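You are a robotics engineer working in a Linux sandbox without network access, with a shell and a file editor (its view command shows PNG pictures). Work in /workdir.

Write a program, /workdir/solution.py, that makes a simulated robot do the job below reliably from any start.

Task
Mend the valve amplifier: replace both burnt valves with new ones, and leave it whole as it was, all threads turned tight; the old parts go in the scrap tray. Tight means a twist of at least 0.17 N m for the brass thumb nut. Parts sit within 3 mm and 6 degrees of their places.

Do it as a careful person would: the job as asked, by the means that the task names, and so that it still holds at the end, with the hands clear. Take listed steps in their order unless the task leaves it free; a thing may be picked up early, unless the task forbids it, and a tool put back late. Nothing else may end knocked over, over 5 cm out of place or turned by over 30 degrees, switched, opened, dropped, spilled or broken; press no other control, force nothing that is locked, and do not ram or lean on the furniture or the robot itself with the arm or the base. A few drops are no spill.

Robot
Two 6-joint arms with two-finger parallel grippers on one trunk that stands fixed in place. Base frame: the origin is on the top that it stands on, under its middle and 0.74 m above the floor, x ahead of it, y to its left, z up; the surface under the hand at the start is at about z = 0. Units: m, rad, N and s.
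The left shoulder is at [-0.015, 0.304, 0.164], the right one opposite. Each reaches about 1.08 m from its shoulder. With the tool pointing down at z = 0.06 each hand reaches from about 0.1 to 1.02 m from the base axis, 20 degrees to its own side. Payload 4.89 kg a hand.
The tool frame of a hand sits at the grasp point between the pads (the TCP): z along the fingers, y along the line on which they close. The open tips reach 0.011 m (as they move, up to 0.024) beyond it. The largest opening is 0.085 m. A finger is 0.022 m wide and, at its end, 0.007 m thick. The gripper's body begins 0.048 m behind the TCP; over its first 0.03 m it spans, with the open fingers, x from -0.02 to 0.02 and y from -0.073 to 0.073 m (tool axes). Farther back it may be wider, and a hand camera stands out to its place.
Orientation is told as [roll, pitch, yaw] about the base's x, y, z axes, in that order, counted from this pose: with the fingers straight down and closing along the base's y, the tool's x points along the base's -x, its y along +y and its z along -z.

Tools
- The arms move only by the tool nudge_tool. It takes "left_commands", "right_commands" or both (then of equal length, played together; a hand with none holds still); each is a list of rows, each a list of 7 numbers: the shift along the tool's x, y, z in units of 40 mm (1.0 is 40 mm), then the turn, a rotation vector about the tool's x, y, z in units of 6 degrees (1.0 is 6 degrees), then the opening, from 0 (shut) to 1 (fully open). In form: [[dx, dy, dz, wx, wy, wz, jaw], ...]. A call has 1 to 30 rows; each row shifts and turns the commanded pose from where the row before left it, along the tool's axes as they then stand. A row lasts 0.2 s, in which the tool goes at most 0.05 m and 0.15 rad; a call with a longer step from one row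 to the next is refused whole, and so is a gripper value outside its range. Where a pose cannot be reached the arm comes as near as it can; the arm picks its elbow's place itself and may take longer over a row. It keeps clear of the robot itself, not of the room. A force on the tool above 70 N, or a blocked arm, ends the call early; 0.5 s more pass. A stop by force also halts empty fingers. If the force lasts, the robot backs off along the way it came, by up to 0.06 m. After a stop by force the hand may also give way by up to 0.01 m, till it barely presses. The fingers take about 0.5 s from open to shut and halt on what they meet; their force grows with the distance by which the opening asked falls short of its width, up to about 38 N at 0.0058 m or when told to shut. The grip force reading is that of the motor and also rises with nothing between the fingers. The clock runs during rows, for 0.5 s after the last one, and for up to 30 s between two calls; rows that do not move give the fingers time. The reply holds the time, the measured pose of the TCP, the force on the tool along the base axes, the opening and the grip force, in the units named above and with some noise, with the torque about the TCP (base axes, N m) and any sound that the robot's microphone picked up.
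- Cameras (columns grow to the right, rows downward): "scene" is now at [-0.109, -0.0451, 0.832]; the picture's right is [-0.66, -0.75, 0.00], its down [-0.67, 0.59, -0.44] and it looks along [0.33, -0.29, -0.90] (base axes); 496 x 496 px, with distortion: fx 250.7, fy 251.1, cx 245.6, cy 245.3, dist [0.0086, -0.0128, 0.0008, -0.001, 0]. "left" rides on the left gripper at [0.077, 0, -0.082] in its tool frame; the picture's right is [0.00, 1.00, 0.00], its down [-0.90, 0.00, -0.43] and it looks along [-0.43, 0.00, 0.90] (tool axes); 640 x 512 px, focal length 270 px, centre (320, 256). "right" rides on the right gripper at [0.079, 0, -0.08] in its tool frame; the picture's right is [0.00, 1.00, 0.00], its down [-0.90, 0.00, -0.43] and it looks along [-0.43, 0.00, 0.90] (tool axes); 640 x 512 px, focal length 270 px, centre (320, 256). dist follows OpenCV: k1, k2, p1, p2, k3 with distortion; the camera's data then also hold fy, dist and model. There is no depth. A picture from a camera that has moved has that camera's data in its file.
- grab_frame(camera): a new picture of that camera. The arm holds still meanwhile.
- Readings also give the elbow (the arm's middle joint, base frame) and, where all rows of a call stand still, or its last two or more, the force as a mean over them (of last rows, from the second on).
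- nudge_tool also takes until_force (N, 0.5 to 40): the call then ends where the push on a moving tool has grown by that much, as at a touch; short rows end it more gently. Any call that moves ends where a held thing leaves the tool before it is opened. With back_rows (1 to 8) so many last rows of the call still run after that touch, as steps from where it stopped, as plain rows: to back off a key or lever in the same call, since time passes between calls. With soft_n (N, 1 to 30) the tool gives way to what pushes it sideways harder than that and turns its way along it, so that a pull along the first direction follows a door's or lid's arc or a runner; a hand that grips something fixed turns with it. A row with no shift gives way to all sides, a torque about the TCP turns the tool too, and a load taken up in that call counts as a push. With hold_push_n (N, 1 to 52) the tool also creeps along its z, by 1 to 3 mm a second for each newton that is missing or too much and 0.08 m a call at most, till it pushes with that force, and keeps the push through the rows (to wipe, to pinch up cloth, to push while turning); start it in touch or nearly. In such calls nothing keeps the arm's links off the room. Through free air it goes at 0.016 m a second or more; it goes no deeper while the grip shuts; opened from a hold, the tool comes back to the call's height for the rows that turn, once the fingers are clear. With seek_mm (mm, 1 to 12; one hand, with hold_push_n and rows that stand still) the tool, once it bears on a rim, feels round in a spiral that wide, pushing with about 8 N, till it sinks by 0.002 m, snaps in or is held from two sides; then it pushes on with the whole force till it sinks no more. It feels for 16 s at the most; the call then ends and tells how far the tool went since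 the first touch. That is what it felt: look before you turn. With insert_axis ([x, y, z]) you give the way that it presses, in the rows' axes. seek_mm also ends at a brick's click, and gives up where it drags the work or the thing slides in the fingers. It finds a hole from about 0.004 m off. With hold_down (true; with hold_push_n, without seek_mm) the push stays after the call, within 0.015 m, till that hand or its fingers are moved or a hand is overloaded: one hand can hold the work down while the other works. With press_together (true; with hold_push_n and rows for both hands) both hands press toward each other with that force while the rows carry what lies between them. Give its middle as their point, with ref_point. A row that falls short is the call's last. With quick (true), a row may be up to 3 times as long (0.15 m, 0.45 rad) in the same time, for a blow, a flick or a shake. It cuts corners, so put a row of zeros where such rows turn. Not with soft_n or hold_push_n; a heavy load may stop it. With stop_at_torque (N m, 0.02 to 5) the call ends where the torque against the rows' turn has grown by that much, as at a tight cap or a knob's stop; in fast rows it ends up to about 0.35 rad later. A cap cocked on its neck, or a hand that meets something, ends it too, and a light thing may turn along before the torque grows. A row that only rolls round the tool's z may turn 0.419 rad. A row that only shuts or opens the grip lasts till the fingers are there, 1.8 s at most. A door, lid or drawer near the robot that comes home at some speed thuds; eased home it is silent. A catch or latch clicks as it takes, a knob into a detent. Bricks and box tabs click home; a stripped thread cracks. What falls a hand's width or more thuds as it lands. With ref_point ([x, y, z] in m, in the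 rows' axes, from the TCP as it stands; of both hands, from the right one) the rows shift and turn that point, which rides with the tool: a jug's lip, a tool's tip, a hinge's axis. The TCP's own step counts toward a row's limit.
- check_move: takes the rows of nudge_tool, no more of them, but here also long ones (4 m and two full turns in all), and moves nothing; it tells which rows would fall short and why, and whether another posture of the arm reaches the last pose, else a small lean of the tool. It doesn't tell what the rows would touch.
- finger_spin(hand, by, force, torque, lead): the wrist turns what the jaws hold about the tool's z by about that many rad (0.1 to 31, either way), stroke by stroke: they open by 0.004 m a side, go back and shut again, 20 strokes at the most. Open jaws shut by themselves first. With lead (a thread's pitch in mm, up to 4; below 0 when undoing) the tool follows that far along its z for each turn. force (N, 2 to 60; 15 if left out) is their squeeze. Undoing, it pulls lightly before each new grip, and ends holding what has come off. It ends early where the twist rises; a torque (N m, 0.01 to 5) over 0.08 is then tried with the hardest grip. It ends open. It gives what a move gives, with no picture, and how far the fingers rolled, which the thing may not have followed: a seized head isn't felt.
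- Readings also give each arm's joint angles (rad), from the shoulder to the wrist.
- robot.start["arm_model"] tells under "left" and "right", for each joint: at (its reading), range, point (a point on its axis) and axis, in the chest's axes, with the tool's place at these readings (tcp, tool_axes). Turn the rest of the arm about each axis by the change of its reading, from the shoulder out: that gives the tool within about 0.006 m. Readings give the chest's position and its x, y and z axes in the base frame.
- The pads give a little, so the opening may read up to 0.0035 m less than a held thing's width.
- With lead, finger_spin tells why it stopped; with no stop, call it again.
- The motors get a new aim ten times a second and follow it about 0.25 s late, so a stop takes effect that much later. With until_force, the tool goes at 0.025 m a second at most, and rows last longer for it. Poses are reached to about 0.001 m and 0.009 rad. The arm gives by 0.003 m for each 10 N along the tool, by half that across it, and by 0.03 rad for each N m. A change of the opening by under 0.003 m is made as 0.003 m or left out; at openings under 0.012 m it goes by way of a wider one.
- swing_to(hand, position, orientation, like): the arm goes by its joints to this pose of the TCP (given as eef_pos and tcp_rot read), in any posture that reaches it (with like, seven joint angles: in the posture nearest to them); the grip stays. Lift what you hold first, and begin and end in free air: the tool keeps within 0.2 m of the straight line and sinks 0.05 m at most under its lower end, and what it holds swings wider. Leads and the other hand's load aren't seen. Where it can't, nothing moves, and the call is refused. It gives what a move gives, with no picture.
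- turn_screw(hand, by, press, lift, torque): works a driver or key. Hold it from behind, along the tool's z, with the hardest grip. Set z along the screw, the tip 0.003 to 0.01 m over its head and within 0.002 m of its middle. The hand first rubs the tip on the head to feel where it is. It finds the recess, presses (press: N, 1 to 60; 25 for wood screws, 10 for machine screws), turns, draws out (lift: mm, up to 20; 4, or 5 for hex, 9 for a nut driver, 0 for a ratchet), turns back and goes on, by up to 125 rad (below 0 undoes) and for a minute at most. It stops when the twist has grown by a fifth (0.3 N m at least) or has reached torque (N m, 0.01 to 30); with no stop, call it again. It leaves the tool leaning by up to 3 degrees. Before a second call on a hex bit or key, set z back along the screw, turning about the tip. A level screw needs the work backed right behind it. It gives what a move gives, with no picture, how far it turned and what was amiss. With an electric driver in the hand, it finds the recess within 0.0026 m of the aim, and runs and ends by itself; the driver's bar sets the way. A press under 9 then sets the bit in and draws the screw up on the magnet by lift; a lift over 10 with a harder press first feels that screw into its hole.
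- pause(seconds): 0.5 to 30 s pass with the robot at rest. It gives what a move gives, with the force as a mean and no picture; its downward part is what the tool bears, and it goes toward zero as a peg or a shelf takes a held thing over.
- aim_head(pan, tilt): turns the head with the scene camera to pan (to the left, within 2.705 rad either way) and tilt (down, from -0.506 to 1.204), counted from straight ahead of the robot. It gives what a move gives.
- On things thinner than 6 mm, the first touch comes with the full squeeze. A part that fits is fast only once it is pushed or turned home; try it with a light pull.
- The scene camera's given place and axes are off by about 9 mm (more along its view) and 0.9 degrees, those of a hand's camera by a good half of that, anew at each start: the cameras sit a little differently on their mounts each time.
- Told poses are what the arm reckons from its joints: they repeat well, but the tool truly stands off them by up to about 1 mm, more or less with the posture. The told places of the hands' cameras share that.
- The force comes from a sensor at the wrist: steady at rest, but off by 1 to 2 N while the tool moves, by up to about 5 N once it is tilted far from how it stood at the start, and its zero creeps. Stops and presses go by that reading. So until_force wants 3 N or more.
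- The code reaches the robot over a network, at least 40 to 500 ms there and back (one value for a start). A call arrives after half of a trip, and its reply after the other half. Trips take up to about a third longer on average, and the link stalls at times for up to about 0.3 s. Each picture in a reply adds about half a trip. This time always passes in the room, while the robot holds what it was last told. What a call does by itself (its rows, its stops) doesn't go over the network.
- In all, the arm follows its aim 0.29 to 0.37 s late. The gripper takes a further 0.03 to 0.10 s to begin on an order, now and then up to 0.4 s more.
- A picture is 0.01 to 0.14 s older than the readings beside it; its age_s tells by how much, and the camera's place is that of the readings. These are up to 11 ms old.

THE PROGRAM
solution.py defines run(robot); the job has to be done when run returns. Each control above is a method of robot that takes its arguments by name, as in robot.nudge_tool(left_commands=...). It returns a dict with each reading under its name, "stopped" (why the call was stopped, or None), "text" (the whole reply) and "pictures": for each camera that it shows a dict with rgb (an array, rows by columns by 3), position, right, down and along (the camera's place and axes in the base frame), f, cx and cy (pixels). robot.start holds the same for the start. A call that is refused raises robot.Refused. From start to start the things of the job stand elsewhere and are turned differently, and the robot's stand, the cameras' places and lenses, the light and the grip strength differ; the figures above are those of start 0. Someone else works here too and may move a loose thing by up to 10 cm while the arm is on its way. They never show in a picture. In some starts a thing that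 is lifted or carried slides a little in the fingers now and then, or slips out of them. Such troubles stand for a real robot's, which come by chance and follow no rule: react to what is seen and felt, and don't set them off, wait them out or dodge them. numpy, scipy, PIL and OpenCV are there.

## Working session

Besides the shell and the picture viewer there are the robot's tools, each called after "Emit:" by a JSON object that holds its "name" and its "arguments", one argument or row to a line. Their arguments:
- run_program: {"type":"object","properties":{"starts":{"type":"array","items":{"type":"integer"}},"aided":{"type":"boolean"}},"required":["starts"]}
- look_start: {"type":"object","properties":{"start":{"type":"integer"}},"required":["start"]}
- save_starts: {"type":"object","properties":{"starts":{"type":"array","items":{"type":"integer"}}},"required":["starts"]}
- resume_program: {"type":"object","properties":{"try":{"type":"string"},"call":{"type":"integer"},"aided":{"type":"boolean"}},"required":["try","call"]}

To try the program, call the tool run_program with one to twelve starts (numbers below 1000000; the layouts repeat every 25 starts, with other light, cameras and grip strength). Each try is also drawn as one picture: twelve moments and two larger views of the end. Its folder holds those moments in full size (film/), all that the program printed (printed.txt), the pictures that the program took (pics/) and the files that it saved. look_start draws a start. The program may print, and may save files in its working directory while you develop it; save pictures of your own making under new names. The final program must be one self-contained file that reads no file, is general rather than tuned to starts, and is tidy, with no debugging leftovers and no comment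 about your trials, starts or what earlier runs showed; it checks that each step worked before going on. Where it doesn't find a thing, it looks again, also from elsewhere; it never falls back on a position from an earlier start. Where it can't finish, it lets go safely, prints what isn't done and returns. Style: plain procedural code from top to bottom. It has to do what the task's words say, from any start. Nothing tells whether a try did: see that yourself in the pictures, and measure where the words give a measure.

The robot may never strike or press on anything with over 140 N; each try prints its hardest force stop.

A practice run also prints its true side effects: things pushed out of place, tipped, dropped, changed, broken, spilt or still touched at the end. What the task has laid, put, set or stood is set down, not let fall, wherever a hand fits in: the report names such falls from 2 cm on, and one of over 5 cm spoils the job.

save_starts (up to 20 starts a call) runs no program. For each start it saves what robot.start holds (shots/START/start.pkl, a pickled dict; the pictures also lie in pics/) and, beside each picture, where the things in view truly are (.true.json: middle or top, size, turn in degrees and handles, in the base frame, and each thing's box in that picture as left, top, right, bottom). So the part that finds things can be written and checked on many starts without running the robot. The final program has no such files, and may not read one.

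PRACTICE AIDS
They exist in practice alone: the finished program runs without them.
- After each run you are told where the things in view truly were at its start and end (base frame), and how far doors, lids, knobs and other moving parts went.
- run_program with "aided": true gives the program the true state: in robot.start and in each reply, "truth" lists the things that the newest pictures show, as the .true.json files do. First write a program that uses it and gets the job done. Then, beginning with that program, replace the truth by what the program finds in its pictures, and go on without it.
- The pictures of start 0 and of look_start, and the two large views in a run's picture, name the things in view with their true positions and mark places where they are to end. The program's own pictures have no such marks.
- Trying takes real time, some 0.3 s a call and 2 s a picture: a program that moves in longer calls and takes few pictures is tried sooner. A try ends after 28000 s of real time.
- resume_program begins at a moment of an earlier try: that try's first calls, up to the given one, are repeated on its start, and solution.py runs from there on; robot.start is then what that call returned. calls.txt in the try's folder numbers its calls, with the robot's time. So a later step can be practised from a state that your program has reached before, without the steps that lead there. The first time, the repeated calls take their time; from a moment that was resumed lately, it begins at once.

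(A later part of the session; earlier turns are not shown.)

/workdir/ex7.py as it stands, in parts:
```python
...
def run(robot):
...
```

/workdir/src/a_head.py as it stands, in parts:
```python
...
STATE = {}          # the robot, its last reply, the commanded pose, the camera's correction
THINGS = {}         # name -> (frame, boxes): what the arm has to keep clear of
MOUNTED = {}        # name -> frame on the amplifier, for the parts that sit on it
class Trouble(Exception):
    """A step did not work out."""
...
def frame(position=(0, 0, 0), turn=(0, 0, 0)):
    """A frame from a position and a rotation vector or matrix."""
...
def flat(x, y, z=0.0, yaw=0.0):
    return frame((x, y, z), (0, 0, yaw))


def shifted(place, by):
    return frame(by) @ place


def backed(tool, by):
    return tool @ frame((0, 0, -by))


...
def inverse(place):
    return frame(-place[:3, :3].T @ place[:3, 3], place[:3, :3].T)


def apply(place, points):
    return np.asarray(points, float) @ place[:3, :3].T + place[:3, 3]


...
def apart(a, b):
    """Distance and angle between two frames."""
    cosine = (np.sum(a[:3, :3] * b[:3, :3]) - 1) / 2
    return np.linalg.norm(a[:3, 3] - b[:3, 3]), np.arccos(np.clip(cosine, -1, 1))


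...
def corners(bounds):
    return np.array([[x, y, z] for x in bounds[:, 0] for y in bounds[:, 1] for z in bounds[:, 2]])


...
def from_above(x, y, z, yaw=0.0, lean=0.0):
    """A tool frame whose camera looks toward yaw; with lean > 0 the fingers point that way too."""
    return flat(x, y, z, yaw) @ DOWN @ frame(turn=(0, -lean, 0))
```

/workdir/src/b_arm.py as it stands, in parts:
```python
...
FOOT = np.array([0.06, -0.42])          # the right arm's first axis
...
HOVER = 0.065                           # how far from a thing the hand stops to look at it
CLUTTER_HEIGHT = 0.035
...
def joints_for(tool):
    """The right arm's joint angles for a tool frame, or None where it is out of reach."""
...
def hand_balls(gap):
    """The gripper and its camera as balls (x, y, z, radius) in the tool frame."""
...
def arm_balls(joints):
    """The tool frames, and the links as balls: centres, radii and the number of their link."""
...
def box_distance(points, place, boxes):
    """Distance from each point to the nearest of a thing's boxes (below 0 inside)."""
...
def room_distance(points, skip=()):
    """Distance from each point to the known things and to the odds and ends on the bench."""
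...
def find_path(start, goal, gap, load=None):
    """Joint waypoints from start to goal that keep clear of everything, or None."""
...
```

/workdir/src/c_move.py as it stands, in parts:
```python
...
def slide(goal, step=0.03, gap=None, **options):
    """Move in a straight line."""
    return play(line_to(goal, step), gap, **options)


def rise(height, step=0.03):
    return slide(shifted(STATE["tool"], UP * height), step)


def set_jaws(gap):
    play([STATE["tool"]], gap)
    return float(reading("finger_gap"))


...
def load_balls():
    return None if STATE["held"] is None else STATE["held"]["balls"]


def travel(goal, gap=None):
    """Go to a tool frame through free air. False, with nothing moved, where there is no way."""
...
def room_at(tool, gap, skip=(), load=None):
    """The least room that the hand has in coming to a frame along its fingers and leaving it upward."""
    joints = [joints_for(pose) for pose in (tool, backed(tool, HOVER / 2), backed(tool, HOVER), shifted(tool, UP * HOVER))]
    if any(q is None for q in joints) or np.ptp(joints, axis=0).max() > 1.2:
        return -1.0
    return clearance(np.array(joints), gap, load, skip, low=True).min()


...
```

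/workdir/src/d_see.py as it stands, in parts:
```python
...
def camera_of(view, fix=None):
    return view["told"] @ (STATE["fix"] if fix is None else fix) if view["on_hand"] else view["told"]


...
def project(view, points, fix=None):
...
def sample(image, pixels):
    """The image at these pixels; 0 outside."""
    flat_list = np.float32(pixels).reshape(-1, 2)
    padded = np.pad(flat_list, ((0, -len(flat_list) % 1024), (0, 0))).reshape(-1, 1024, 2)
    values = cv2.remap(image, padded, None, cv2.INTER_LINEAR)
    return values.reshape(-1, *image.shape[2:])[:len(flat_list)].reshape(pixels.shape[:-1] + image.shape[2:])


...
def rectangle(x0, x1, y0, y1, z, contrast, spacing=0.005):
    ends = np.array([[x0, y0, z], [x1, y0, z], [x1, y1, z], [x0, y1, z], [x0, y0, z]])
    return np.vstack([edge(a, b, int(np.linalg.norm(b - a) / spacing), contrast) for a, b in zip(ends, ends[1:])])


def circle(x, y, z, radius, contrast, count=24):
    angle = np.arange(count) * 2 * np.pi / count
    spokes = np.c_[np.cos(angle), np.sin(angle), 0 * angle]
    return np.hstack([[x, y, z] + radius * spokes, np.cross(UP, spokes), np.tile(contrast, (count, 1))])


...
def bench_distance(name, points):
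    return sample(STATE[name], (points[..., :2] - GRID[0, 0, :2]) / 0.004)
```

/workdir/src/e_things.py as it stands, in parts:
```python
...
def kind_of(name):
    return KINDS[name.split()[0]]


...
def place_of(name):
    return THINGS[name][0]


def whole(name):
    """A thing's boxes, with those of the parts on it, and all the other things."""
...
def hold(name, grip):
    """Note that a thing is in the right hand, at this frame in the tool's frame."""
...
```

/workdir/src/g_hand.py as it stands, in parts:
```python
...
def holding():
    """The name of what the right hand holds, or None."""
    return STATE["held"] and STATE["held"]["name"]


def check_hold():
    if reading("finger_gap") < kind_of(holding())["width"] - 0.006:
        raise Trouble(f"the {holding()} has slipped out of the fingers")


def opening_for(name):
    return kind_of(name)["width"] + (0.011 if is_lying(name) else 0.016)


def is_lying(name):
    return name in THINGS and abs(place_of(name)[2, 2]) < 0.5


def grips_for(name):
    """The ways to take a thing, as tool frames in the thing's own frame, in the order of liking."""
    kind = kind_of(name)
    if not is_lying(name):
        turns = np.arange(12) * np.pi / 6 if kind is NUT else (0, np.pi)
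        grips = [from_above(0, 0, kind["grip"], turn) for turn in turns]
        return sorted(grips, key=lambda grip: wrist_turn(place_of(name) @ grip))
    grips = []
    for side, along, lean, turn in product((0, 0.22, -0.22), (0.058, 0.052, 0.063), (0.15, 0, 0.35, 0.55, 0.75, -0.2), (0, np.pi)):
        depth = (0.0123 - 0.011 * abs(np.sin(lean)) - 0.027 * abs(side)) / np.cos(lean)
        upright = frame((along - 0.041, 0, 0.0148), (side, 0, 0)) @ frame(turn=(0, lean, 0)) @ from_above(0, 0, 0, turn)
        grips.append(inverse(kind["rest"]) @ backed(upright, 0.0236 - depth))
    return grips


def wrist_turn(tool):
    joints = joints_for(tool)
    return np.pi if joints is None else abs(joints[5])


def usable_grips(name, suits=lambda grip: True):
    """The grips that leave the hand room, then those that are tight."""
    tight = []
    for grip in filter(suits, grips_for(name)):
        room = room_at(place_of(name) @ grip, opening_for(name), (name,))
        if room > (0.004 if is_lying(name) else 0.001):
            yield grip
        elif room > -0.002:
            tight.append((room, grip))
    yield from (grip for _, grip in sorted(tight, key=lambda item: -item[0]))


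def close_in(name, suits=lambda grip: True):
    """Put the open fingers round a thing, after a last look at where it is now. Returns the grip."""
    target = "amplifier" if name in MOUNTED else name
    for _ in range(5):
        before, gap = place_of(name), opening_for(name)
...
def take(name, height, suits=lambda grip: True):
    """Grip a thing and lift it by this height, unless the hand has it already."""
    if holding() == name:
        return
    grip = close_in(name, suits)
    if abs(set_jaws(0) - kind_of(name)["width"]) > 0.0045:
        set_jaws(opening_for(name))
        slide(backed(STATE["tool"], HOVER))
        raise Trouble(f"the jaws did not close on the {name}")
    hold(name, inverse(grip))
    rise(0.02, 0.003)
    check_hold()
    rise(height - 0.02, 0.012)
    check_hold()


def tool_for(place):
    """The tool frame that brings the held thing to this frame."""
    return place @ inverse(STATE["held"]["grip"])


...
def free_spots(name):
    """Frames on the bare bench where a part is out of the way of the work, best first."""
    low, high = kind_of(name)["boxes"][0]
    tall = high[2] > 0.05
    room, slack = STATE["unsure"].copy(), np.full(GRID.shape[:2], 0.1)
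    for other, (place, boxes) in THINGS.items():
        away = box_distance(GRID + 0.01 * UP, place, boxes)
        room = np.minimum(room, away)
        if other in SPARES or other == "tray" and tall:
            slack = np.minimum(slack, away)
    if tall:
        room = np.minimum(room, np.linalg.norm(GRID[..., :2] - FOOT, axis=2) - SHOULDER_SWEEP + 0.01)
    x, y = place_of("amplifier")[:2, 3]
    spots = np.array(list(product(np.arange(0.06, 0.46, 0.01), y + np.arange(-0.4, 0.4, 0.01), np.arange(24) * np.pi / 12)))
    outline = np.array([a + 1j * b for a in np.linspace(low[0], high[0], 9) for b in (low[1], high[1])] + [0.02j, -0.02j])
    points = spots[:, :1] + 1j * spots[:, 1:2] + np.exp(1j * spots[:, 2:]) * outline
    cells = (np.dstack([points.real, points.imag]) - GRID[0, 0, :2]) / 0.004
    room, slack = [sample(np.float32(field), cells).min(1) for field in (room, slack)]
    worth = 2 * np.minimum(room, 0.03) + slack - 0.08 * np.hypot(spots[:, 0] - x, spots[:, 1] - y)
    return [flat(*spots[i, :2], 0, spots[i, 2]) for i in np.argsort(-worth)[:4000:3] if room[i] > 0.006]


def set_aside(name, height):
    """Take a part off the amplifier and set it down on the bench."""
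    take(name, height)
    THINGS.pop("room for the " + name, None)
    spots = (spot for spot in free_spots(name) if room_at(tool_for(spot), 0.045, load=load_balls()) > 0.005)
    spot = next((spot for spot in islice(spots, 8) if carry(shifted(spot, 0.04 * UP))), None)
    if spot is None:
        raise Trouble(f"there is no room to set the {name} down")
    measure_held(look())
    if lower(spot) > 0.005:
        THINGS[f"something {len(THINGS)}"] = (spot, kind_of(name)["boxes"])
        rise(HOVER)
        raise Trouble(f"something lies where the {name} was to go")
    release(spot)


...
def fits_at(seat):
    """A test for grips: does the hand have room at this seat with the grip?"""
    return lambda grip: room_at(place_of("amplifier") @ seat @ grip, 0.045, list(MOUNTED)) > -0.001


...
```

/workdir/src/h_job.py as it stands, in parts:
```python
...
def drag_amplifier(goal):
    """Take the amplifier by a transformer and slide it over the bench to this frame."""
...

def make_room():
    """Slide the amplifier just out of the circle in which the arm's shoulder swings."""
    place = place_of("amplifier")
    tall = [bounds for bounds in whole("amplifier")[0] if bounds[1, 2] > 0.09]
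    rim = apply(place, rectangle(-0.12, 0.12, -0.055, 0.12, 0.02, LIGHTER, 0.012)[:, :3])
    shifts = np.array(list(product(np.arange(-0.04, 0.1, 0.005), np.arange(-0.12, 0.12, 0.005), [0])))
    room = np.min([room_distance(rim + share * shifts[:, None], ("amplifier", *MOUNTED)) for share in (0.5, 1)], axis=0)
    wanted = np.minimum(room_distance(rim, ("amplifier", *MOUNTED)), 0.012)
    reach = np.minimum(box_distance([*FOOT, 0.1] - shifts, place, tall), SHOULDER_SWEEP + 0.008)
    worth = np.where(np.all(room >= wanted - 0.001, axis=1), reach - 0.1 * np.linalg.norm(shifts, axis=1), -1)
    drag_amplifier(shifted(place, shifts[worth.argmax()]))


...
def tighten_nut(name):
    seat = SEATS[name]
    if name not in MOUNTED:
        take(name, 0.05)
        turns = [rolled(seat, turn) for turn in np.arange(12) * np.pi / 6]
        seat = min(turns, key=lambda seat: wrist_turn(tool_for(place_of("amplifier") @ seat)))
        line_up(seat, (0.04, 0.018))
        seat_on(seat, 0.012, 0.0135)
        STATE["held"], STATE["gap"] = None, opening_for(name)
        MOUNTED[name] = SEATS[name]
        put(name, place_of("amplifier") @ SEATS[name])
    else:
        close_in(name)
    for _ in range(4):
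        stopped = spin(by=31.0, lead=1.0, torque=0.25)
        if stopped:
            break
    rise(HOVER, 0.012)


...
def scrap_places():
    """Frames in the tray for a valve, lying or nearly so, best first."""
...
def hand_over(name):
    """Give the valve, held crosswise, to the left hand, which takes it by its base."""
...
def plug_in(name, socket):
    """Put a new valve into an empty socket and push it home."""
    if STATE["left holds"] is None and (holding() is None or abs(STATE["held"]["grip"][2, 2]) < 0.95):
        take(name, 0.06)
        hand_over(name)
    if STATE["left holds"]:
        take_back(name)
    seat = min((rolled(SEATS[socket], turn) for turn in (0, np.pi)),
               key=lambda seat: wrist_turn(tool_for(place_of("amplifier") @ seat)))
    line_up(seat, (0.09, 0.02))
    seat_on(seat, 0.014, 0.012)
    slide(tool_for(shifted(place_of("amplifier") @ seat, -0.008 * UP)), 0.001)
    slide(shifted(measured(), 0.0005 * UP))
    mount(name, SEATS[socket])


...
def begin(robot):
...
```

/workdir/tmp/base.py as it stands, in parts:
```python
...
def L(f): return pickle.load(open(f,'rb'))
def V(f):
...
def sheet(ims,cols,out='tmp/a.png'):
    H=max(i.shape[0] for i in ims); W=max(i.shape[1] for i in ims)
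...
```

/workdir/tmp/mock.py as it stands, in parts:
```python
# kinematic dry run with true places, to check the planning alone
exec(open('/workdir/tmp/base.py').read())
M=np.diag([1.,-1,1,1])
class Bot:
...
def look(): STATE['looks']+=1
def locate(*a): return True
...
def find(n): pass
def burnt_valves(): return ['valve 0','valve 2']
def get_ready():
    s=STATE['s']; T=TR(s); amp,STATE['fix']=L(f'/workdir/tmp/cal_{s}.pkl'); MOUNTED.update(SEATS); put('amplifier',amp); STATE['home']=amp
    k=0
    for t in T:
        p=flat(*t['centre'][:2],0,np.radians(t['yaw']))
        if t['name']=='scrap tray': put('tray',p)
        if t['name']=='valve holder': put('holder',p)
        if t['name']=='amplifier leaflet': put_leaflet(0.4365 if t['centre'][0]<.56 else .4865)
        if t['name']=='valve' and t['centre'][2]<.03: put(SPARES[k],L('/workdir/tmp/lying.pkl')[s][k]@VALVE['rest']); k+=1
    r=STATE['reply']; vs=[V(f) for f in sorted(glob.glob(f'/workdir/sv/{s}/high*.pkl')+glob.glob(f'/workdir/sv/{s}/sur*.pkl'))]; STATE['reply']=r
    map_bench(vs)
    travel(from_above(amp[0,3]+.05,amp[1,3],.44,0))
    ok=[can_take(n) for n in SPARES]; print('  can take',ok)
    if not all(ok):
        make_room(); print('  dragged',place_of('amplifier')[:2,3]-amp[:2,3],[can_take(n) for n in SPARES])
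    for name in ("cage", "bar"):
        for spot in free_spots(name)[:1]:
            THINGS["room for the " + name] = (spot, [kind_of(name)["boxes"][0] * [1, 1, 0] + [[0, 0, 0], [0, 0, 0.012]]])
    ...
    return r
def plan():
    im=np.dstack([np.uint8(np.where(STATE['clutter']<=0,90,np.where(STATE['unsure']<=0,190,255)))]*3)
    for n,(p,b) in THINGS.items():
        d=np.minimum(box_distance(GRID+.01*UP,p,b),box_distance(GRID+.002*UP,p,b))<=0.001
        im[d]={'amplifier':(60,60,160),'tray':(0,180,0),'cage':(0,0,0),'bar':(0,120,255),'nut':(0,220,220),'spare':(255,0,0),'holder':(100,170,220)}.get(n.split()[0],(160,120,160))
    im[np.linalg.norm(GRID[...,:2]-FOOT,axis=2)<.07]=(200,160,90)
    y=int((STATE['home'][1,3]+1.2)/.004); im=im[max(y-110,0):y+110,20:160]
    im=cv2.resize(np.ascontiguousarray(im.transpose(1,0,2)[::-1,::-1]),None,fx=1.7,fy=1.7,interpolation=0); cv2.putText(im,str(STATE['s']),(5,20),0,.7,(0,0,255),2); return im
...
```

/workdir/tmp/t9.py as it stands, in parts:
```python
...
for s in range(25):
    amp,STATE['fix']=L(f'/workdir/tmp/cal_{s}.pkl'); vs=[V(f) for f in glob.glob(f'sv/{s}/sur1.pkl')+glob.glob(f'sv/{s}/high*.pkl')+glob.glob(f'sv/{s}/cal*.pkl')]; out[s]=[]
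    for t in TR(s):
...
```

```bash
cd /workdir; cat > tmp/t10.py <<'E'
import warnings; warnings.simplefilter('ignore')
__name__='x'
exec(open('/workdir/tmp/mock.py').read())
def can_take(n): return True
def free_spots(n): return []
def grip(side,along,lean,turn):
    depth = (0.0123 - 0.011 * abs(np.sin(lean)) - 0.027 * abs(side)) / np.cos(lean)
    upright = frame((along - 0.041, 0, 0.0148), (side, 0, 0)) @ frame(turn=(0, lean, 0)) @ from_above(0, 0, 0, turn)
    return inverse(VALVE["rest"]) @ backed(upright, 0.0236 - depth)
for s in map(int,sys.argv[1:]):
    STATE.clear(); THINGS.clear(); MOUNTED.clear(); STATE.update(s=s,looks=0)
    begin(Bot(L(f'/workdir/shots/{s}/start.pkl'))); get_ready()
    def row(n): return [max(room_at(place_of(n)@grip(sd,al,ln,t),0.0395,(n,)) for sd in (0,.22,-.22) for al in (.052,.063) for t in (0,np.pi)) for ln in (-.8,-.5,-.2,0,.15,.35,.55,.8)]
    a={n:row(n) for n in SPARES}; h=place_of('amplifier'); saved=dict(THINGS)
    if min(max(r[2:]) for r in a.values())<.004:
        try: make_room()
        except Trouble as e: print(e)
    for n in SPARES:
        f=lambda r:' '.join('  -' if x<-.05 else f'{x*1e3:3.0f}' for x in r)
        c=apply(place_of(n),(0,0,.04))[:2]
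        print(f'{s:2d} r={np.linalg.norm(c-FOOT):.2f}',f(a[n]),'|',f(row(n)) if place_of('amplifier') is not h else '', np.round(place_of('amplifier')[:2,3]-h[:2,3],3) if place_of('amplifier') is not h else '')
E
export OMP_NUM_THREADS=1 OPENBLAS_NUM_THREADS=1; python3 tmp/t10.py $(seq 0 12) > tmp/o1 & python3 tmp/t10.py $(seq 13 24) > tmp/o2; wait; cat tmp/o1 tmp/o2
```

```text
  can take [True, True]
 0 r=0.20 -47 -47 -47 -45   -   -   -   - |   9  12  10 -10   -   -   -   - [0.04 0.07]
 0 r=0.32   -   - -47 -47 -46 -45 -44 -43 |   -   -  12  12  13  12  12   3 [0.04 0.07]
  can take [True, True]
13 r=0.37 -47   -   - -49 -44 -29 -29   - |  -4  -5  -6  -7  -6 -11 -29   - [0.025 0.11 ]
13 r=0.20 -48 -40 -22   -   -   -   -   - |   9  11  21   -   -   -   -   - [0.025 0.11 ]Traceback (most recent call last):
  File "/workdir/tmp/t10.py", line 12, in <module>
    begin(Bot(L(f'/workdir/shots/{s}/start.pkl'))); get_ready()
                                                    ~~~~~~~~~^^
  File "<string>", line 36, in get_ready
KeyError: 'yaw'
Traceback (most recent call last):
  File "/workdir/tmp/t10.py", line 12, in <module>
    begin(Bot(L(f'/workdir/shots/{s}/start.pkl'))); get_ready()
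                                                    ~~~~~~~~~^^
  File "<string>", line 36, in get_ready
KeyError: 'yaw'
```

```bash
cd /workdir; sed -i "s/np.radians(t\['yaw'\]))$/np.radians(t.get('yaw',0)))/" tmp/mock.py; export OMP_NUM_THREADS=1 OPENBLAS_NUM_THREADS=1; python3 tmp/t10.py $(seq 0 12) > tmp/o1 & python3 tmp/t10.py $(seq 13 24) > tmp/o2; wait; cat tmp/o1 tmp/o2 | grep -v "can take"
```

```text
 0 r=0.20 -47 -47 -47 -45   -   -   -   - |   9  12  10 -10   -   -   -   - [0.04 0.07]
 0 r=0.32   -   - -47 -47 -46 -45 -44 -43 |   -   -  12  12  13  12  12   3 [0.04 0.07]
 1 r=0.52  -2  -2  -3  -3  -3  -3  -3 -22 |  -2  -2  -3  -3  -3  -3  -3 -22 [ 0.075 -0.01 ]
 1 r=0.54  -6   8   7   7   7   7   6   3 | -23   1   7   7   7   7   6   3 [ 0.075 -0.01 ]
 2 r=0.49   2   1  -2  -3  -3  -5 -34   - |   2   1  -2  -3  -3  -5 -31   - [ 0.025 -0.03 ]
 2 r=0.57   - -30   3  14  19  12   5  -2 |   - -30   3  14  16  12   5  -2 [ 0.025 -0.03 ]
 3 r=0.30   -  -3  38  20  25  22  12 -33 |   -   3  38  26  36  38  15 -33 [0.015 0.015]
 3 r=0.16 -19 -18  -8 -20 -33 -30 -21 -18 | -19 -18  -4 -10 -20 -14 -15  -9 [0.015 0.015]
 4 r=0.37   -  -4  10  11   8   1 -28   - |  
 4 r=0.39 -46   3  16  10  16  23 -12 -48 |  
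 5 r=0.55   6   8   9   9  10   6 -11   - |  
 5 r=0.54  20  27  24  22  18  10  -2 -13 |  
 6 r=0.37 -46 -25   2  24  27  28  26  22 |   2  -5   2  -0  -4 -11 -17 -19 [0.065 0.02 ]
 6 r=0.22   -   -   - -24 -25 -30 -35 -40 |   -   -   -  21  24  23  17   4 [0.065 0.02 ]
 7 r=0.31   -   -  14  28  36  31   7   - |   -   -  30  39  41  33   7   - [0.025 0.025]
 7 r=0.13   -   -   -   -   - -32 -14 -18 |   -   -   -   -   - -32 -14 -18 [0.025 0.025]
 8 r=0.20   -   -   - -39 -37 -29 -25 -25 |   -   -   -  -0   0   2   1  -0 [0.045 0.04 ]
 8 r=0.44   -  -4  31  15  -0 -21 -42   - |   - -25  -3   3  -0 -21 -42   - [0.045 0.04 ]
 9 r=0.37   - -23  -1  -4  -5 -21 -41   - |   -   2   6   5   1 -20 -41   - [0.035 0.065]
 9 r=0.39   -   3  12   5  -0 -19 -31   - | -50   3   7   5  -0  -9 -30   - [0.035 0.065]
10 r=0.28 -35 -44 -25  -7  -4  -2  -3 -15 |  -5  -5  -5  -5  -4  -2  -2 -22 [0.04 0.05]
10 r=0.38  -2   8  14   1 -13 -17 -25 -43 | -20   4  20   9   6  -3 -12 -25 [0.04 0.05]
11 r=0.24   -   - -43   - -28 -16 -14  -7 |   -   - -18 -22 -23   0  -5   7 [0.025 0.02 ]
11 r=0.28   6   9  10 -23 -25   -   -   - |  15  22  19   6  -4 -24   -   - [0.025 0.02 ]
12 r=0.30   -   -   6   6   6   8   2   - |  
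12 r=0.19 -25  10  15   6   -   -   -   - |  
13 r=0.37 -47   -   - -49 -44 -29 -29   - |  -4  -5  -6  -7  -6 -11 -29   - [0.025 0.11 ]
13 r=0.20 -48 -40 -22   -   -   -   -   - |   9  11  21   -   -   -   -   - [0.025 0.11 ]
14 r=0.35   5  22  22  21  20  19  17  11 |  
14 r=0.46   4  10  12  14  16  19  18  16 |  
15 r=0.23 -18 -17 -17 -12   5   -   -   - |  11  12  11  17   5   -   -   - [0.025 0.015]
15 r=0.28 -17 -17 -18 -13  -6   1   1  -2 |   1   1   2   2   2   1   1  -4 [0.025 0.015]
16 r=0.49   -  -9  24  35  32  24  15   0 |   - -11   3   2   1  -1  -4 -10 [ 0.08 -0.01]
16 r=0.50  -1  -2  -3  -5  -5  -6 -23 -43 |  -1  -2  -3  -5  -5  -5  -5  -5 [ 0.08 -0.01]
17 r=0.38   2   5   6   4   4   2  -3  -8 |  
17 r=0.14  29  22   -   -   -   -   -   - |  
18 r=0.23   -   - -23   3   8  12  14 -14 |   -   - -13  10  10  12  14 -10 [0.03 0.02]
18 r=0.18   -   -   -   -  -4  -2  -3  -7 |   -   -   -   -   1   1   1  -7 [0.03 0.02]
19 r=0.20 -20 -20 -16   3   5 -12 -31 -40 |  10   7   4   5   5 -12 -31 -40 [0.025 0.02 ]
19 r=0.27 -20 -20 -20 -16  -6   -   -   - |  10   6   3   2   2   -   -   - [0.025 0.02 ]
20 r=0.31 -11 -14 -18 -18 -19 -18   -   - |  -0   5   8  11   9  11   -   - [0.03  0.005]
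20 r=0.13 -13 -16   -   -   -   -   -   - |  17  12   -   -   -   -   -   - [0.03  0.005]
21 r=0.38 -40 -25  14  23  18  10   0 -11 |  12  10   7   3  -2   6   0 -11 [0.04  0.035]
21 r=0.37   - -15 -25 -36 -35 -25  -3  -6 |   -  -2  -1  -1  -1   1  -0  -6 [0.04  0.035]
22 r=0.32   6  15  21  20  20  20  18   6 |  
22 r=0.15   -   -   -   -   5   9  11   3 |  
23 r=0.45   - -20  18  18  18  19  19  14 |  
23 r=0.25   -   - -10  -6  -2   3   7  10 |  
24 r=0.37   - -43 -25 -24 -24 -25 -35   - |   -  -4  18  10   4 -14 -34   - [0.06  0.015]
24 r=0.16   6 -13 -34   -   -   -   -   - |   6  15  10   -   -   -   -   - [0.06  0.015]
```

```bash
cd /workdir; cat > tmp/t11.py <<'E'
exec(open('/workdir/tmp/base.py').read())
ly=L('tmp/lying.pkl'); ims=[]
for s,k in ((1,0),(2,0),(8,0),(10,0),(13,0),(15,1),(16,1),(18,1),(21,1),(19,1),(3,1),(7,1),(9,0),(17,1),(20,1),(24,1),(11,0),(0,0)):
    amp,STATE['fix']=L(f'/workdir/tmp/cal_{s}.pkl'); vs=[V(f) for f in glob.glob(f'sv/{s}/sur1.pkl')+glob.glob(f'sv/{s}/high*.pkl')]
    c=ly[s][k][:3,3]+[0,0,.018]
    g=np.dstack(np.meshgrid(np.arange(-.1,.1,.0006),np.arange(-.1,.1,.0006))); P=np.dstack([c[0]-g[...,1],c[1]-g[...,0],0*g[...,0]+c[2]])
    v=max(vs,key=lambda v:sample(v['open'],project(v,P[::10,::10])).mean()-1.0*np.linalg.norm(camera_of(v)[:2,3]-c[:2]))
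    im=np.ascontiguousarray(np.uint8(sample(v['rgb'],project(v,P)))[:,:,::-1]); cv2.putText(im,f'{s}',(5,20),0,.7,(0,0,255),2)
    a,b=[(c-apply(ly[s][k],(x,0,0)))[[1,0]]/.0006+166 for x in(-.041,.041)]; cv2.arrowedLine(im,tuple(map(int,a)),tuple(map(int,b)),(0,255,0),1)
    ims.append(im)
sheet(ims,6)
E
python3 tmp/t11.py
```

```text
(no output)
```

View /workdir/tmp/a.png

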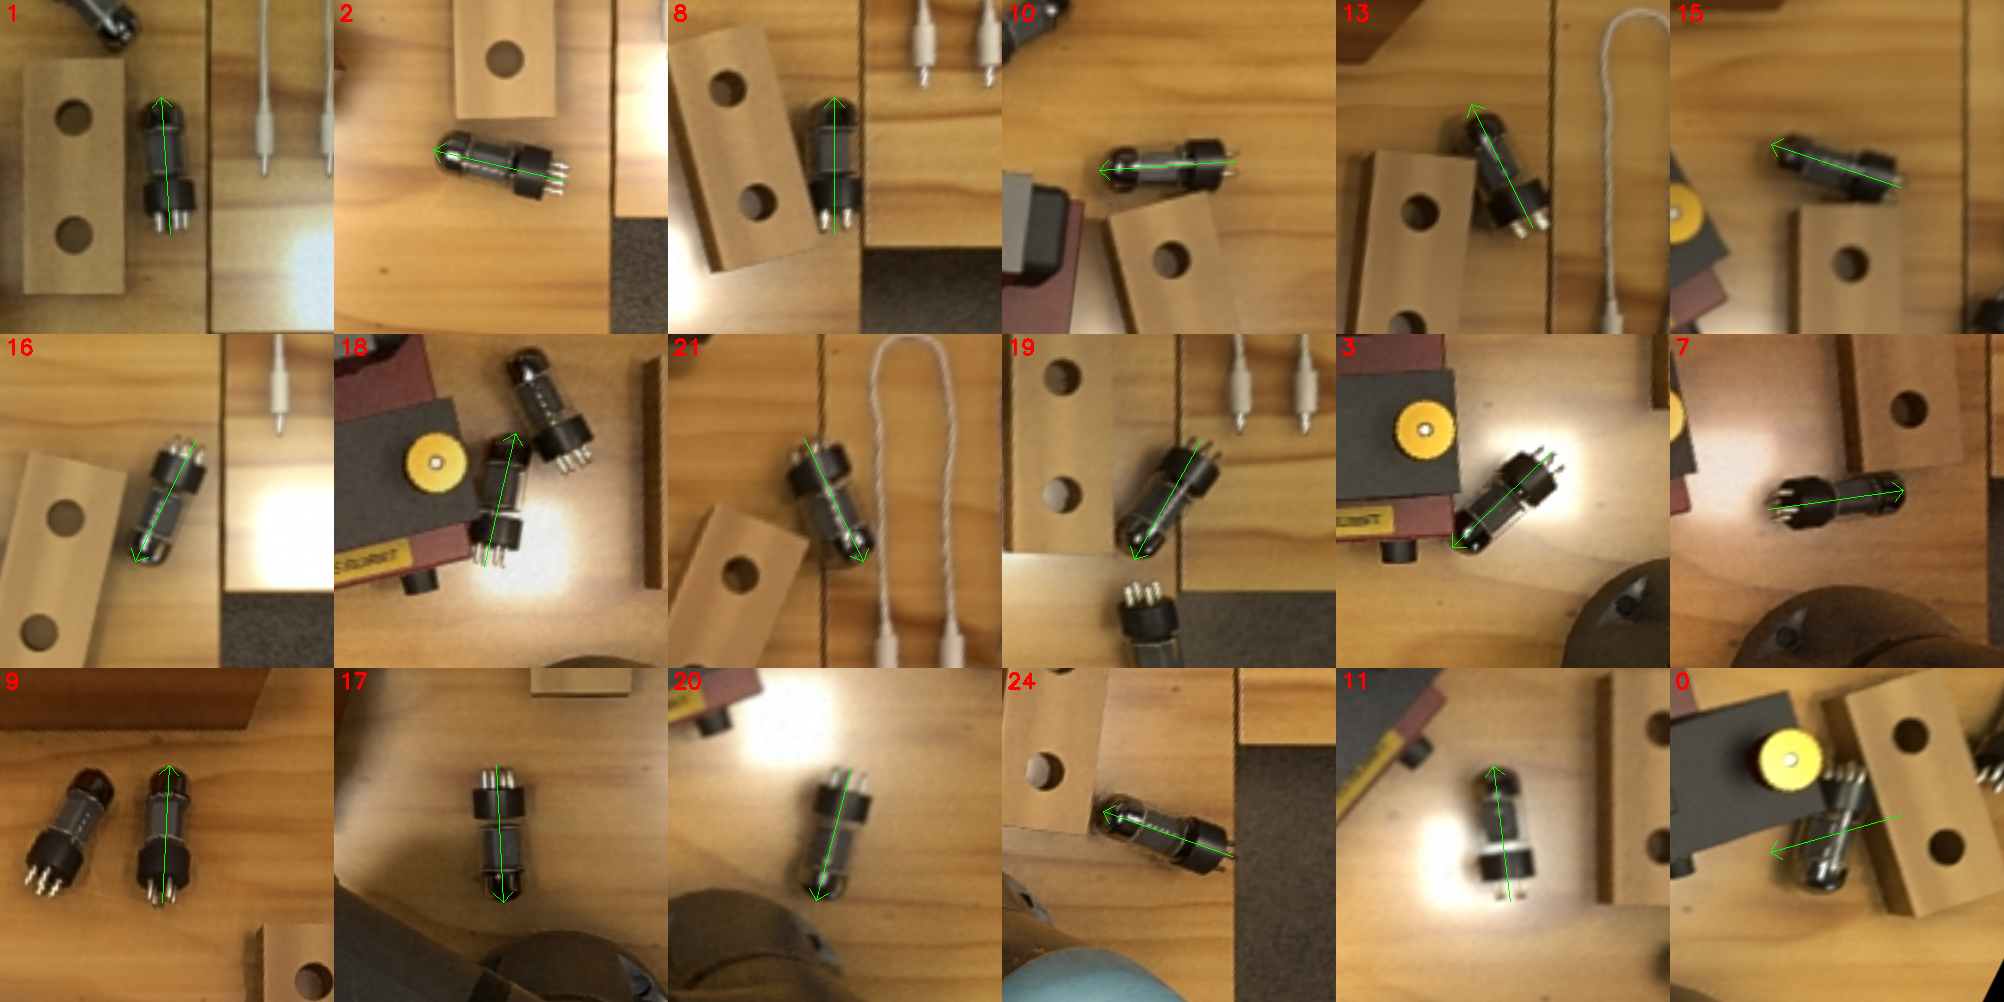

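```bash
cd /workdir; python3 - <<'E'
p='src/g_hand.py'; s=open(p).read()
a=s.index('def opening_for'); b=s.index('def tool_for')
s=s[:a]+'''def is_lying(name):
    return abs(place_of(name)[2, 2]) < 0.5


def wrist_turn(tool):
    joints = joints_for(tool)
    return np.pi if joints is None else abs(joints[5])


def lying_grip(along, lean, side, turn, offset=0.0, skew=0.0):
    """A grip across a lying valve. A skew one turns the valve as the jaws close."""
    depth = (0.0123 - 0.011 * abs(np.sin(lean)) - 0.027 * abs(side)) / np.cos(lean)
    point = inverse(VALVE["rest"]) @ frame((along - 0.041, 0, 0.0148))
    hand = backed(frame(turn=(0, lean, 0)) @ from_above(0, 0, 0, turn), 0.0236 - depth)
    width = 0.032 if along < 0.045 else 0.0285
    return {"tool": point @ flat(0, offset, 0, skew) @ frame(turn=(side, 0, 0)) @ hand, "held": inverse(point @ hand),
            "gap": (width + 0.022 * abs(np.sin(skew))) / np.cos(skew) + 0.011,
            "handy": along > 0.05 and lean > -0.1 and not skew}


def grips_for(name):
    """The ways to take a thing, in the order of liking, each with the tool's frame in the thing's."""
    kind = kind_of(name)
    if is_lying(name):
        handy = [lying_grip(along, lean, side, turn, offset) for offset, side, along, lean, turn in
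                 product((0, 0.0035, -0.0035), (0, 0.22, -0.22), (0.058, 0.052, 0.064), (0.15, 0, 0.35, 0.55), (0, np.pi))]
        return handy + [lying_grip(along, lean, side, turn, 0, skew) for skew, side, along, lean, turn in
                        product((0, 0.4, -0.4, 0.7, -0.7), (0, 0.22, -0.22), (0.042, 0.058, 0.022),
                                (0, -0.3, 0.3, -0.55, 0.55, -0.8, 0.8), (0, np.pi))]
    tools = [from_above(0, 0, kind["grip"], turn) for turn in (np.arange(12) * np.pi / 6 if kind is NUT else (0, np.pi))]
    return [{"tool": tool, "held": inverse(tool), "gap": kind["width"] + 0.016}
            for tool in sorted(tools, key=lambda tool: wrist_turn(place_of(name) @ tool))]


def usable_grips(name, suits=lambda grip: True):
    """The grips that leave the hand room, then those that are tight."""
    tight = []
    for grip in filter(suits, grips_for(name)):
        room = room_at(place_of(name) @ grip["tool"], grip["gap"], (name,))
        if room > (0.003 if is_lying(name) else 0.001):
            yield grip
        elif room > -0.002:
            tight.append((room, grip))
    yield from (grip for _, grip in sorted(tight, key=lambda item: -item[0]))


def close_in(name, suits=lambda grip: True):
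    """Put the open fingers round a thing, after a last look at where it is now. Returns the grip."""
    target = "amplifier" if name in MOUNTED else name
    for _ in range(5):
        before = place_of(name)
        grips = islice(usable_grips(name, suits), 5)
        grip = next((grip for grip in grips if travel(backed(before @ grip["tool"], HOVER), grip["gap"])), None)
        if grip is None:
            raise Trouble(f"the hand cannot get at the {name}")
        if not locate(target, look()):
            find(target)
            continue
        goal = place_of(name) @ grip["tool"]
        distance, angle = apart(before @ grip["tool"], goal)
        if distance < 0.006 and angle < 0.1 and room_at(goal, grip["gap"], (name,)) > -0.002:
            slide(backed(goal, HOVER - 0.005))
            if not slide(goal, 0.005, until_force=6):
                return grip
            slide(backed(goal, HOVER))
    raise Trouble(f"the fingers did not get round the {name}")


def take(name, height, suits=lambda grip: True):
    """Grip a thing and lift it by this height, unless the hand has it already."""
    if holding() == name:
        return
    grip = close_in(name, suits)
    if abs(set_jaws(0) - kind_of(name)["width"] - 0.001) > 0.0055:
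        set_jaws(grip["gap"])
        slide(backed(STATE["tool"], HOVER))
        raise Trouble(f"the jaws did not close on the {name}")
    hold(name, grip["held"])
    STATE["handy"] = grip.get("handy")
    rise(0.02, 0.003)
    check_hold()
    rise(height - 0.02, 0.012)
    check_hold()


'''+s[b:]
s=s.replace('''    set_jaws(opening_for(name))
    slide(backed(STATE["tool"], HOVER), 0.012)''','''    set_jaws(kind_of(name)["width"] + 0.016)
    slide(backed(STATE["tool"], HOVER), 0.012)''')
s=s.replace('''    low, high = kind_of(name)["boxes"][0]
    tall =''','''    kind = kind_of(name)
    extent = apply(kind["rest"], np.vstack([corners(bounds) for bounds in kind["boxes"]]))
    low, high = extent.min(0), extent.max(0)
    tall =''')
s=s.replace('''    return [flat(*spots[i, :2], 0, spots[i, 2]) for i in''','''    return [flat(*spots[i, :2], 0, spots[i, 2]) @ kind["rest"] for i in''')
s=s.replace('''    spots = (spot for spot in free_spots(name) if room_at(tool_for(spot), 0.045, load=load_balls()) > 0.005)
''','''    again = lying_grip(0.058, 0.15, 0, 0)["tool"] if kind_of(name) is VALVE else inverse(STATE["held"]["grip"])
    spots = (spot for spot in free_spots(name)
             if min(room_at(tool, 0.045, load=load_balls()) for tool in (tool_for(spot), spot @ again)) > 0.005)
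''')
s=s.replace('''room_at(place_of("amplifier") @ seat @ grip, 0.045''','''room_at(place_of("amplifier") @ seat @ grip["tool"], 0.045''')
open(p,'w').write(s)

p='src/h_job.py'; s=open(p).read()
a=s.index('def make_room'); b=s.index('def get_ready')
s=s[:a]+'''def swept_by(tool, gap):
    """The low balls (x, y, z, radius) of arm and hand at a frame, and of the shoulder on its way there."""
    joints = np.array([joints_for(pose) for pose in (tool, backed(tool, HOVER))])
    turning = [[heading, *joints[1, 1:]] for heading in np.arange(joints[:, 0].min(), 0.8, 0.08)]
    tools, arm, radii, link = arm_balls(np.vstack([joints, *turning]))
    hand = hand_balls(gap)
    balls = [np.c_[arm[i, link >= 1], radii[link >= 1]] for i in (0, 1)] + [np.c_[apply(tools[0], hand[:, :3]), hand[:, 3]]]
    balls = np.vstack(balls + [np.c_[centres[link == 1], radii[link == 1]] for centres in arm[2:]])
    return balls[balls[:, 2] - balls[:, 3] < 0.19]


def make_room():
    """Slide the amplifier by the least that lets the arm, whose shoulder swings out low, get at the new valves."""
    place, boxes = place_of("amplifier"), whole("amplifier")[0]
    for name in ("amplifier", *MOUNTED):
        del THINGS[name]
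    needs = [[swept_by(place_of(name) @ grip["tool"], grip["gap"]) for grip in islice(usable_grips(name), 0, 12, 3)]
             if name in THINGS else [swept_by(from_above(0.26, min(place[1, 3] - 0.27, -0.55), 0.25), 0.085)] for name in SPARES]
    rim = apply(place, rectangle(-0.12, 0.12, -0.055, 0.12, 0.02, LIGHTER, 0.012)[:, :3])
    shifts = np.array(list(product(np.arange(-0.04, 0.1, 0.008), np.arange(-0.08, 0.14, 0.008), [0])))
    wanted = np.minimum(room_distance(rim), 0.012) - 0.001
    shifts = shifts[np.all([room_distance(rim + share * shifts[:, None]) >= wanted for share in (0.5, 1)], axis=(0, 2))]
    put("amplifier", place)
    room = np.full(len(shifts), 0.02)
    for ways in filter(None, needs):
        ways = [balls[box_distance(balls[:, :3], place, boxes) - balls[:, 3] < 0.16] for balls in ways]
        room = np.minimum(room, np.max([np.min(box_distance(balls[:, :3] - shifts[:, None], place, boxes) - balls[:, 3],
                                               axis=1, initial=1) for balls in ways], axis=0))
    drag_amplifier(shifted(place, shifts[np.argmax(room - 0.15 * np.linalg.norm(shifts, axis=1))]))


def can_take(name):
    if name not in THINGS:
        return False
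    start, place = joints_for(STATE["tool"]), place_of(name)
    return any(room_at(place @ grip["tool"], grip["gap"], (name,)) > 0.001
               and find_path(start, joints_for(backed(place @ grip["tool"], HOVER)), grip["gap"])
               for grip in islice(usable_grips(name), 2))


'''+s[b:]
s=s.replace('STATE["held"], STATE["gap"] = None, opening_for(name)','STATE["held"], STATE["gap"] = None, 0.04')
s=s.replace('''        take(name, 0.06)
        hand_over(name)''','''        take(name, 0.06)
        if not STATE["handy"]:
            set_aside(name, 0.06)
            take(name, 0.06, lambda grip: grip["handy"])
        hand_over(name)''')
open(p,'w').write(s)
import pickle,numpy as np
exec(open('tmp/base.py').read())
ly=L('tmp/lying.pkl'); ly[0][0]=flat(0.228,-0.527,0,np.radians(165)); pickle.dump(ly,open('tmp/lying.pkl','wb'))
E
cat >> tmp/mock.py <<'E'
E
sed -i "s/^# kinematic.*/import warnings; warnings.simplefilter('ignore')/" tmp/mock.py
python3 - <<'E'
p='/workdir/tmp/mock.py'; s=open(p).read()
s=s.replace("def plan():","""_ci=close_in
def close_in(name,*a):
    g=_ci(name,*a)
    if name in SPARES: print('  grip',name,'handy' if g['handy'] else 'AWKWARD',round(g['gap'],3),'room',round(room_at(place_of(name)@g['tool'],g['gap'],(name,)),4))
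    return g
def plan():""")
open(p,'w').write(s)
E
export OMP_NUM_THREADS=1 OPENBLAS_NUM_THREADS=1; timeout 570 python3 tmp/mock.py $(seq 0 6) > tmp/o1 2>&1 & timeout 570 python3 tmp/mock.py $(seq 7 13) > tmp/o2 2>&1; wait; cat tmp/o1 tmp/o2
```

```text
0
  can take [False, False]
  dragged [0.04  0.064] [True, False]
  slow get_ready () 12
  FAIL the hand cannot get at the tray
1
  can take [True, True]
  FAIL the hand cannot get at the nut 0
2
  can take [True, True]
  grip spare 0 AWKWARD 0.043 room 0.0047
  grip spare 0 handy 0.04 room 0.0134
  grip spare 1 handy 0.04 room 0.0105
  ok 507 sim s 36 looks 12 cpu
3
  can take [True, False]
  dragged [0.08 0.  ] [True, True]
  FAIL the hand cannot get at the tray
4
  can take [True, True]
  FAIL the hand cannot get at the tray
5
  can take [True, True]
  FAIL the hand cannot get at the nut 0
6
  can take [True, True]
  FAIL the hand cannot get at the tray
7
  can take [True, True]
  FAIL the hand cannot get at the tray
8
  can take [False, True]
  dragged [-0.008  0.112] [True, True]
  slow get_ready () 7
  FAIL the hand cannot get at the tray
9
  can take [True, True]
  FAIL the hand cannot get at the tray
10
  can take [True, True]
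  FAIL the hand cannot get at the tray
11
  can take [False, False]
  dragged [0.024 0.016] [True, False]
  slow get_ready () 14
  grip spare 0 handy 0.04 room 0.0094
  FAIL the hand cannot get at the spare 1
12
  can take [True, True]
  FAIL the hand cannot get at the tray
13
  can take [False, False]
  dragged [0.024 0.112] [False, False]
  slow get_ready () 21
  FAIL there is no room to set the cage down
```

```bash
cd /workdir; cat > tmp/t12.py <<'E'
__name__='x'
exec(open('/workdir/tmp/mock.py').read())
def why(tool,gap,skip=(),load=None):
    q=joints_for(tool)
    if q is None: return 'IK'
    tools,arm,radii,link=arm_balls(q); hand=hand_balls(gap) if load is None else np.vstack([hand_balls(gap),load]); held=apply(tools[0],hand[:,:3]); out={}
    for n,(p,b) in THINGS.items():
        d=box_distance(arm[0],p,b)-radii; d[link==0]=9; out[f'{n}/link{link[d.argmin()]}']=d.min()
        if n not in skip: d=box_distance(held,p,b)-hand[:,3]; out[f'{n}/hand{d.argmin()}']=d.min()
    cl=lambda p: np.hypot(bench_distance('clutter',p),np.maximum(p[...,2]-CLUTTER_HEIGHT,0))
    d=cl(held)-hand[:,3]; out[f'clutter/hand{d.argmin()}']=d.min(); d=(cl(arm[0])-radii)[link>0]; out['clutter/arm']=d.min()
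    d=(arm[0,:,2]-radii-.01)[link>1]; out['bench/arm']=d.min(); out['bench/hand']=(held[:10,2]-hand[:10,3]).min()
    for nm,mine,r,o in (('hand',held,hand[:,3],(link<3)|(link==4)),('wrist',arm[0,link>4],radii[link>4],link<3)):
        d=np.linalg.norm(mine[:,None]-arm[0,o],axis=2)-radii[o]-r[:,None]; i,j=np.unravel_index(d.argmin(),d.shape); out[f'{nm}{i}/link{link[o][j]}']=d.min()
    return [(k,round(float(v),3)) for k,v in sorted(out.items(),key=lambda a:a[1])[:2]]
def go(s):
    STATE.clear(); THINGS.clear(); MOUNTED.clear(); STATE.update(s=s,looks=0)
    try: run(Bot(L(f'/workdir/shots/{s}/start.pkl')))
    except Trouble as e: print(s,'FAIL',e)
E
cat > tmp/t13.py <<'E'
exec(open('/workdir/tmp/t12.py').read())
for s in (1,5):
    go(s)
    for g in grips_for('nut 0')[:12:3]:
        T=place_of('nut 0')@g['tool']; print(np.linalg.norm(T[:2,3]-FOOT),joints_for(T),why(T,.04,('nut 0',)),why(backed(T,HOVER),.04))
for s in (4,9):
    go(s); P=scrap_places(); print(len(P),holding(),len(STATE['scrap']))
    for pose,ax in P[::len(P)//25]: print(np.round(np.degrees([np.arctan2(pose[1,2],pose[0,2]),np.arcsin(pose[2,2])])),why(tool_for(pose),.045),round(room_at(tool_for(pose),.045),3))
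E
python3 tmp/t13.py
```

```text
  can take [True, True]
1 FAIL the hand cannot get at the nut 0
0.20111659689381378 [-1.6037 -0.9346  2.4761  1.5415  1.5708 -0.1164] [('trunk/link3', -0.015), ('cage/hand10', 0.005)] [('trunk/link3', -0.012), ('clutter/arm', 0.054)]
0.20111659689381378 [-1.6037 -0.9346  2.4761  1.5415  1.5708  0.9308] [('trunk/link3', -0.015), ('cage/hand11', 0.005)] [('trunk/link3', -0.012), ('clutter/arm', 0.054)]
0.20111659689381378 [-1.6037 -0.9346  2.4761  1.5415  1.5708 -1.6872] [('trunk/link3', -0.015), ('cage/hand10', 0.005)] [('trunk/link3', -0.012), ('clutter/arm', 0.054)]
0.20111659689381378 [-1.6037 -0.9346  2.4761  1.5415  1.5708  2.5016] [('trunk/link3', -0.015), ('cage/hand11', 0.005)] [('trunk/link3', -0.012), ('clutter/arm', 0.054)]
  can take [True, True]
5 FAIL the hand cannot get at the nut 0
0.19648515856704776 [-1.6364 -0.9585  2.4789  1.5204  1.5708  0.259 ] [('trunk/link3', -0.007), ('amplifier/link1', 0.003)] [('trunk/link3', -0.005), ('amplifier/link1', 0.003)]
0.19648515856704776 [-1.6364 -0.9585  2.4789  1.5204  1.5708 -0.7882] [('trunk/link3', -0.007), ('amplifier/link1', 0.003)] [('trunk/link3', -0.005), ('amplifier/link1', 0.003)]
0.19648515856704776 [-1.6364 -0.9585  2.4789  1.5204  1.5708  1.8298] [('trunk/link3', -0.007), ('amplifier/link1', 0.003)] [('trunk/link3', -0.005), ('amplifier/link1', 0.003)]
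0.19648515856704776 [-1.6364 -0.9585  2.4789  1.5204  1.5708 -2.359 ] [('trunk/link3', -0.007), ('amplifier/link1', 0.003)] [('trunk/link3', -0.005), ('amplifier/link1', 0.003)]
  can take [True, True]
4 FAIL the hand cannot get at the tray
24 valve 2 1Traceback (most recent call last):
  File "/workdir/tmp/t13.py", line 8, in <module>
    for pose,ax in P[::len(P)//25]: print(np.round(np.degrees([np.arctan2(pose[1,2],pose[0,2]),np.arcsin(pose[2,2])])),why(tool_for(pose),.045),round(room_at(tool_for(pose),.045),3))
                   ~^^^^^^^^^^^^^^
ValueError: slice step cannot be zero
```

```bash
cd /workdir; python3 - <<'E'
exec(open('/workdir/tmp/base.py').read())
ims=[]
def draw(v,pts):
    im=np.ascontiguousarray(np.uint8(v['rgb'])[:,:,::-1])
    for p in pts:
        q=project(v,np.array(p,float)); 
        if np.all(np.abs(q)<2000): cv2.circle(im,(int(q[0]),int(q[1])),2,(0,255,0),-1)
    return im
pts=[(x,y,z) for x in(-.03,.03) for y in (-.03,.03) for z in np.arange(0,.7,.05)]
for s,f in ((17,'runs/007_start17/cagedown.pkl'),(17,'runs/007_start17/cage0.pkl'),(3,'sv/3/high2.pkl'),(3,'sv/3/high1.pkl'),(4,'sv/4/cal0.pkl'),(3,'sv/3/scene.pkl')):
    STATE['fix']=L(f'tmp/cal_{s}.pkl')[1]; ims.append(draw(V(f),pts))
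sheet(ims,3)
E
```

```text
(no output)
```

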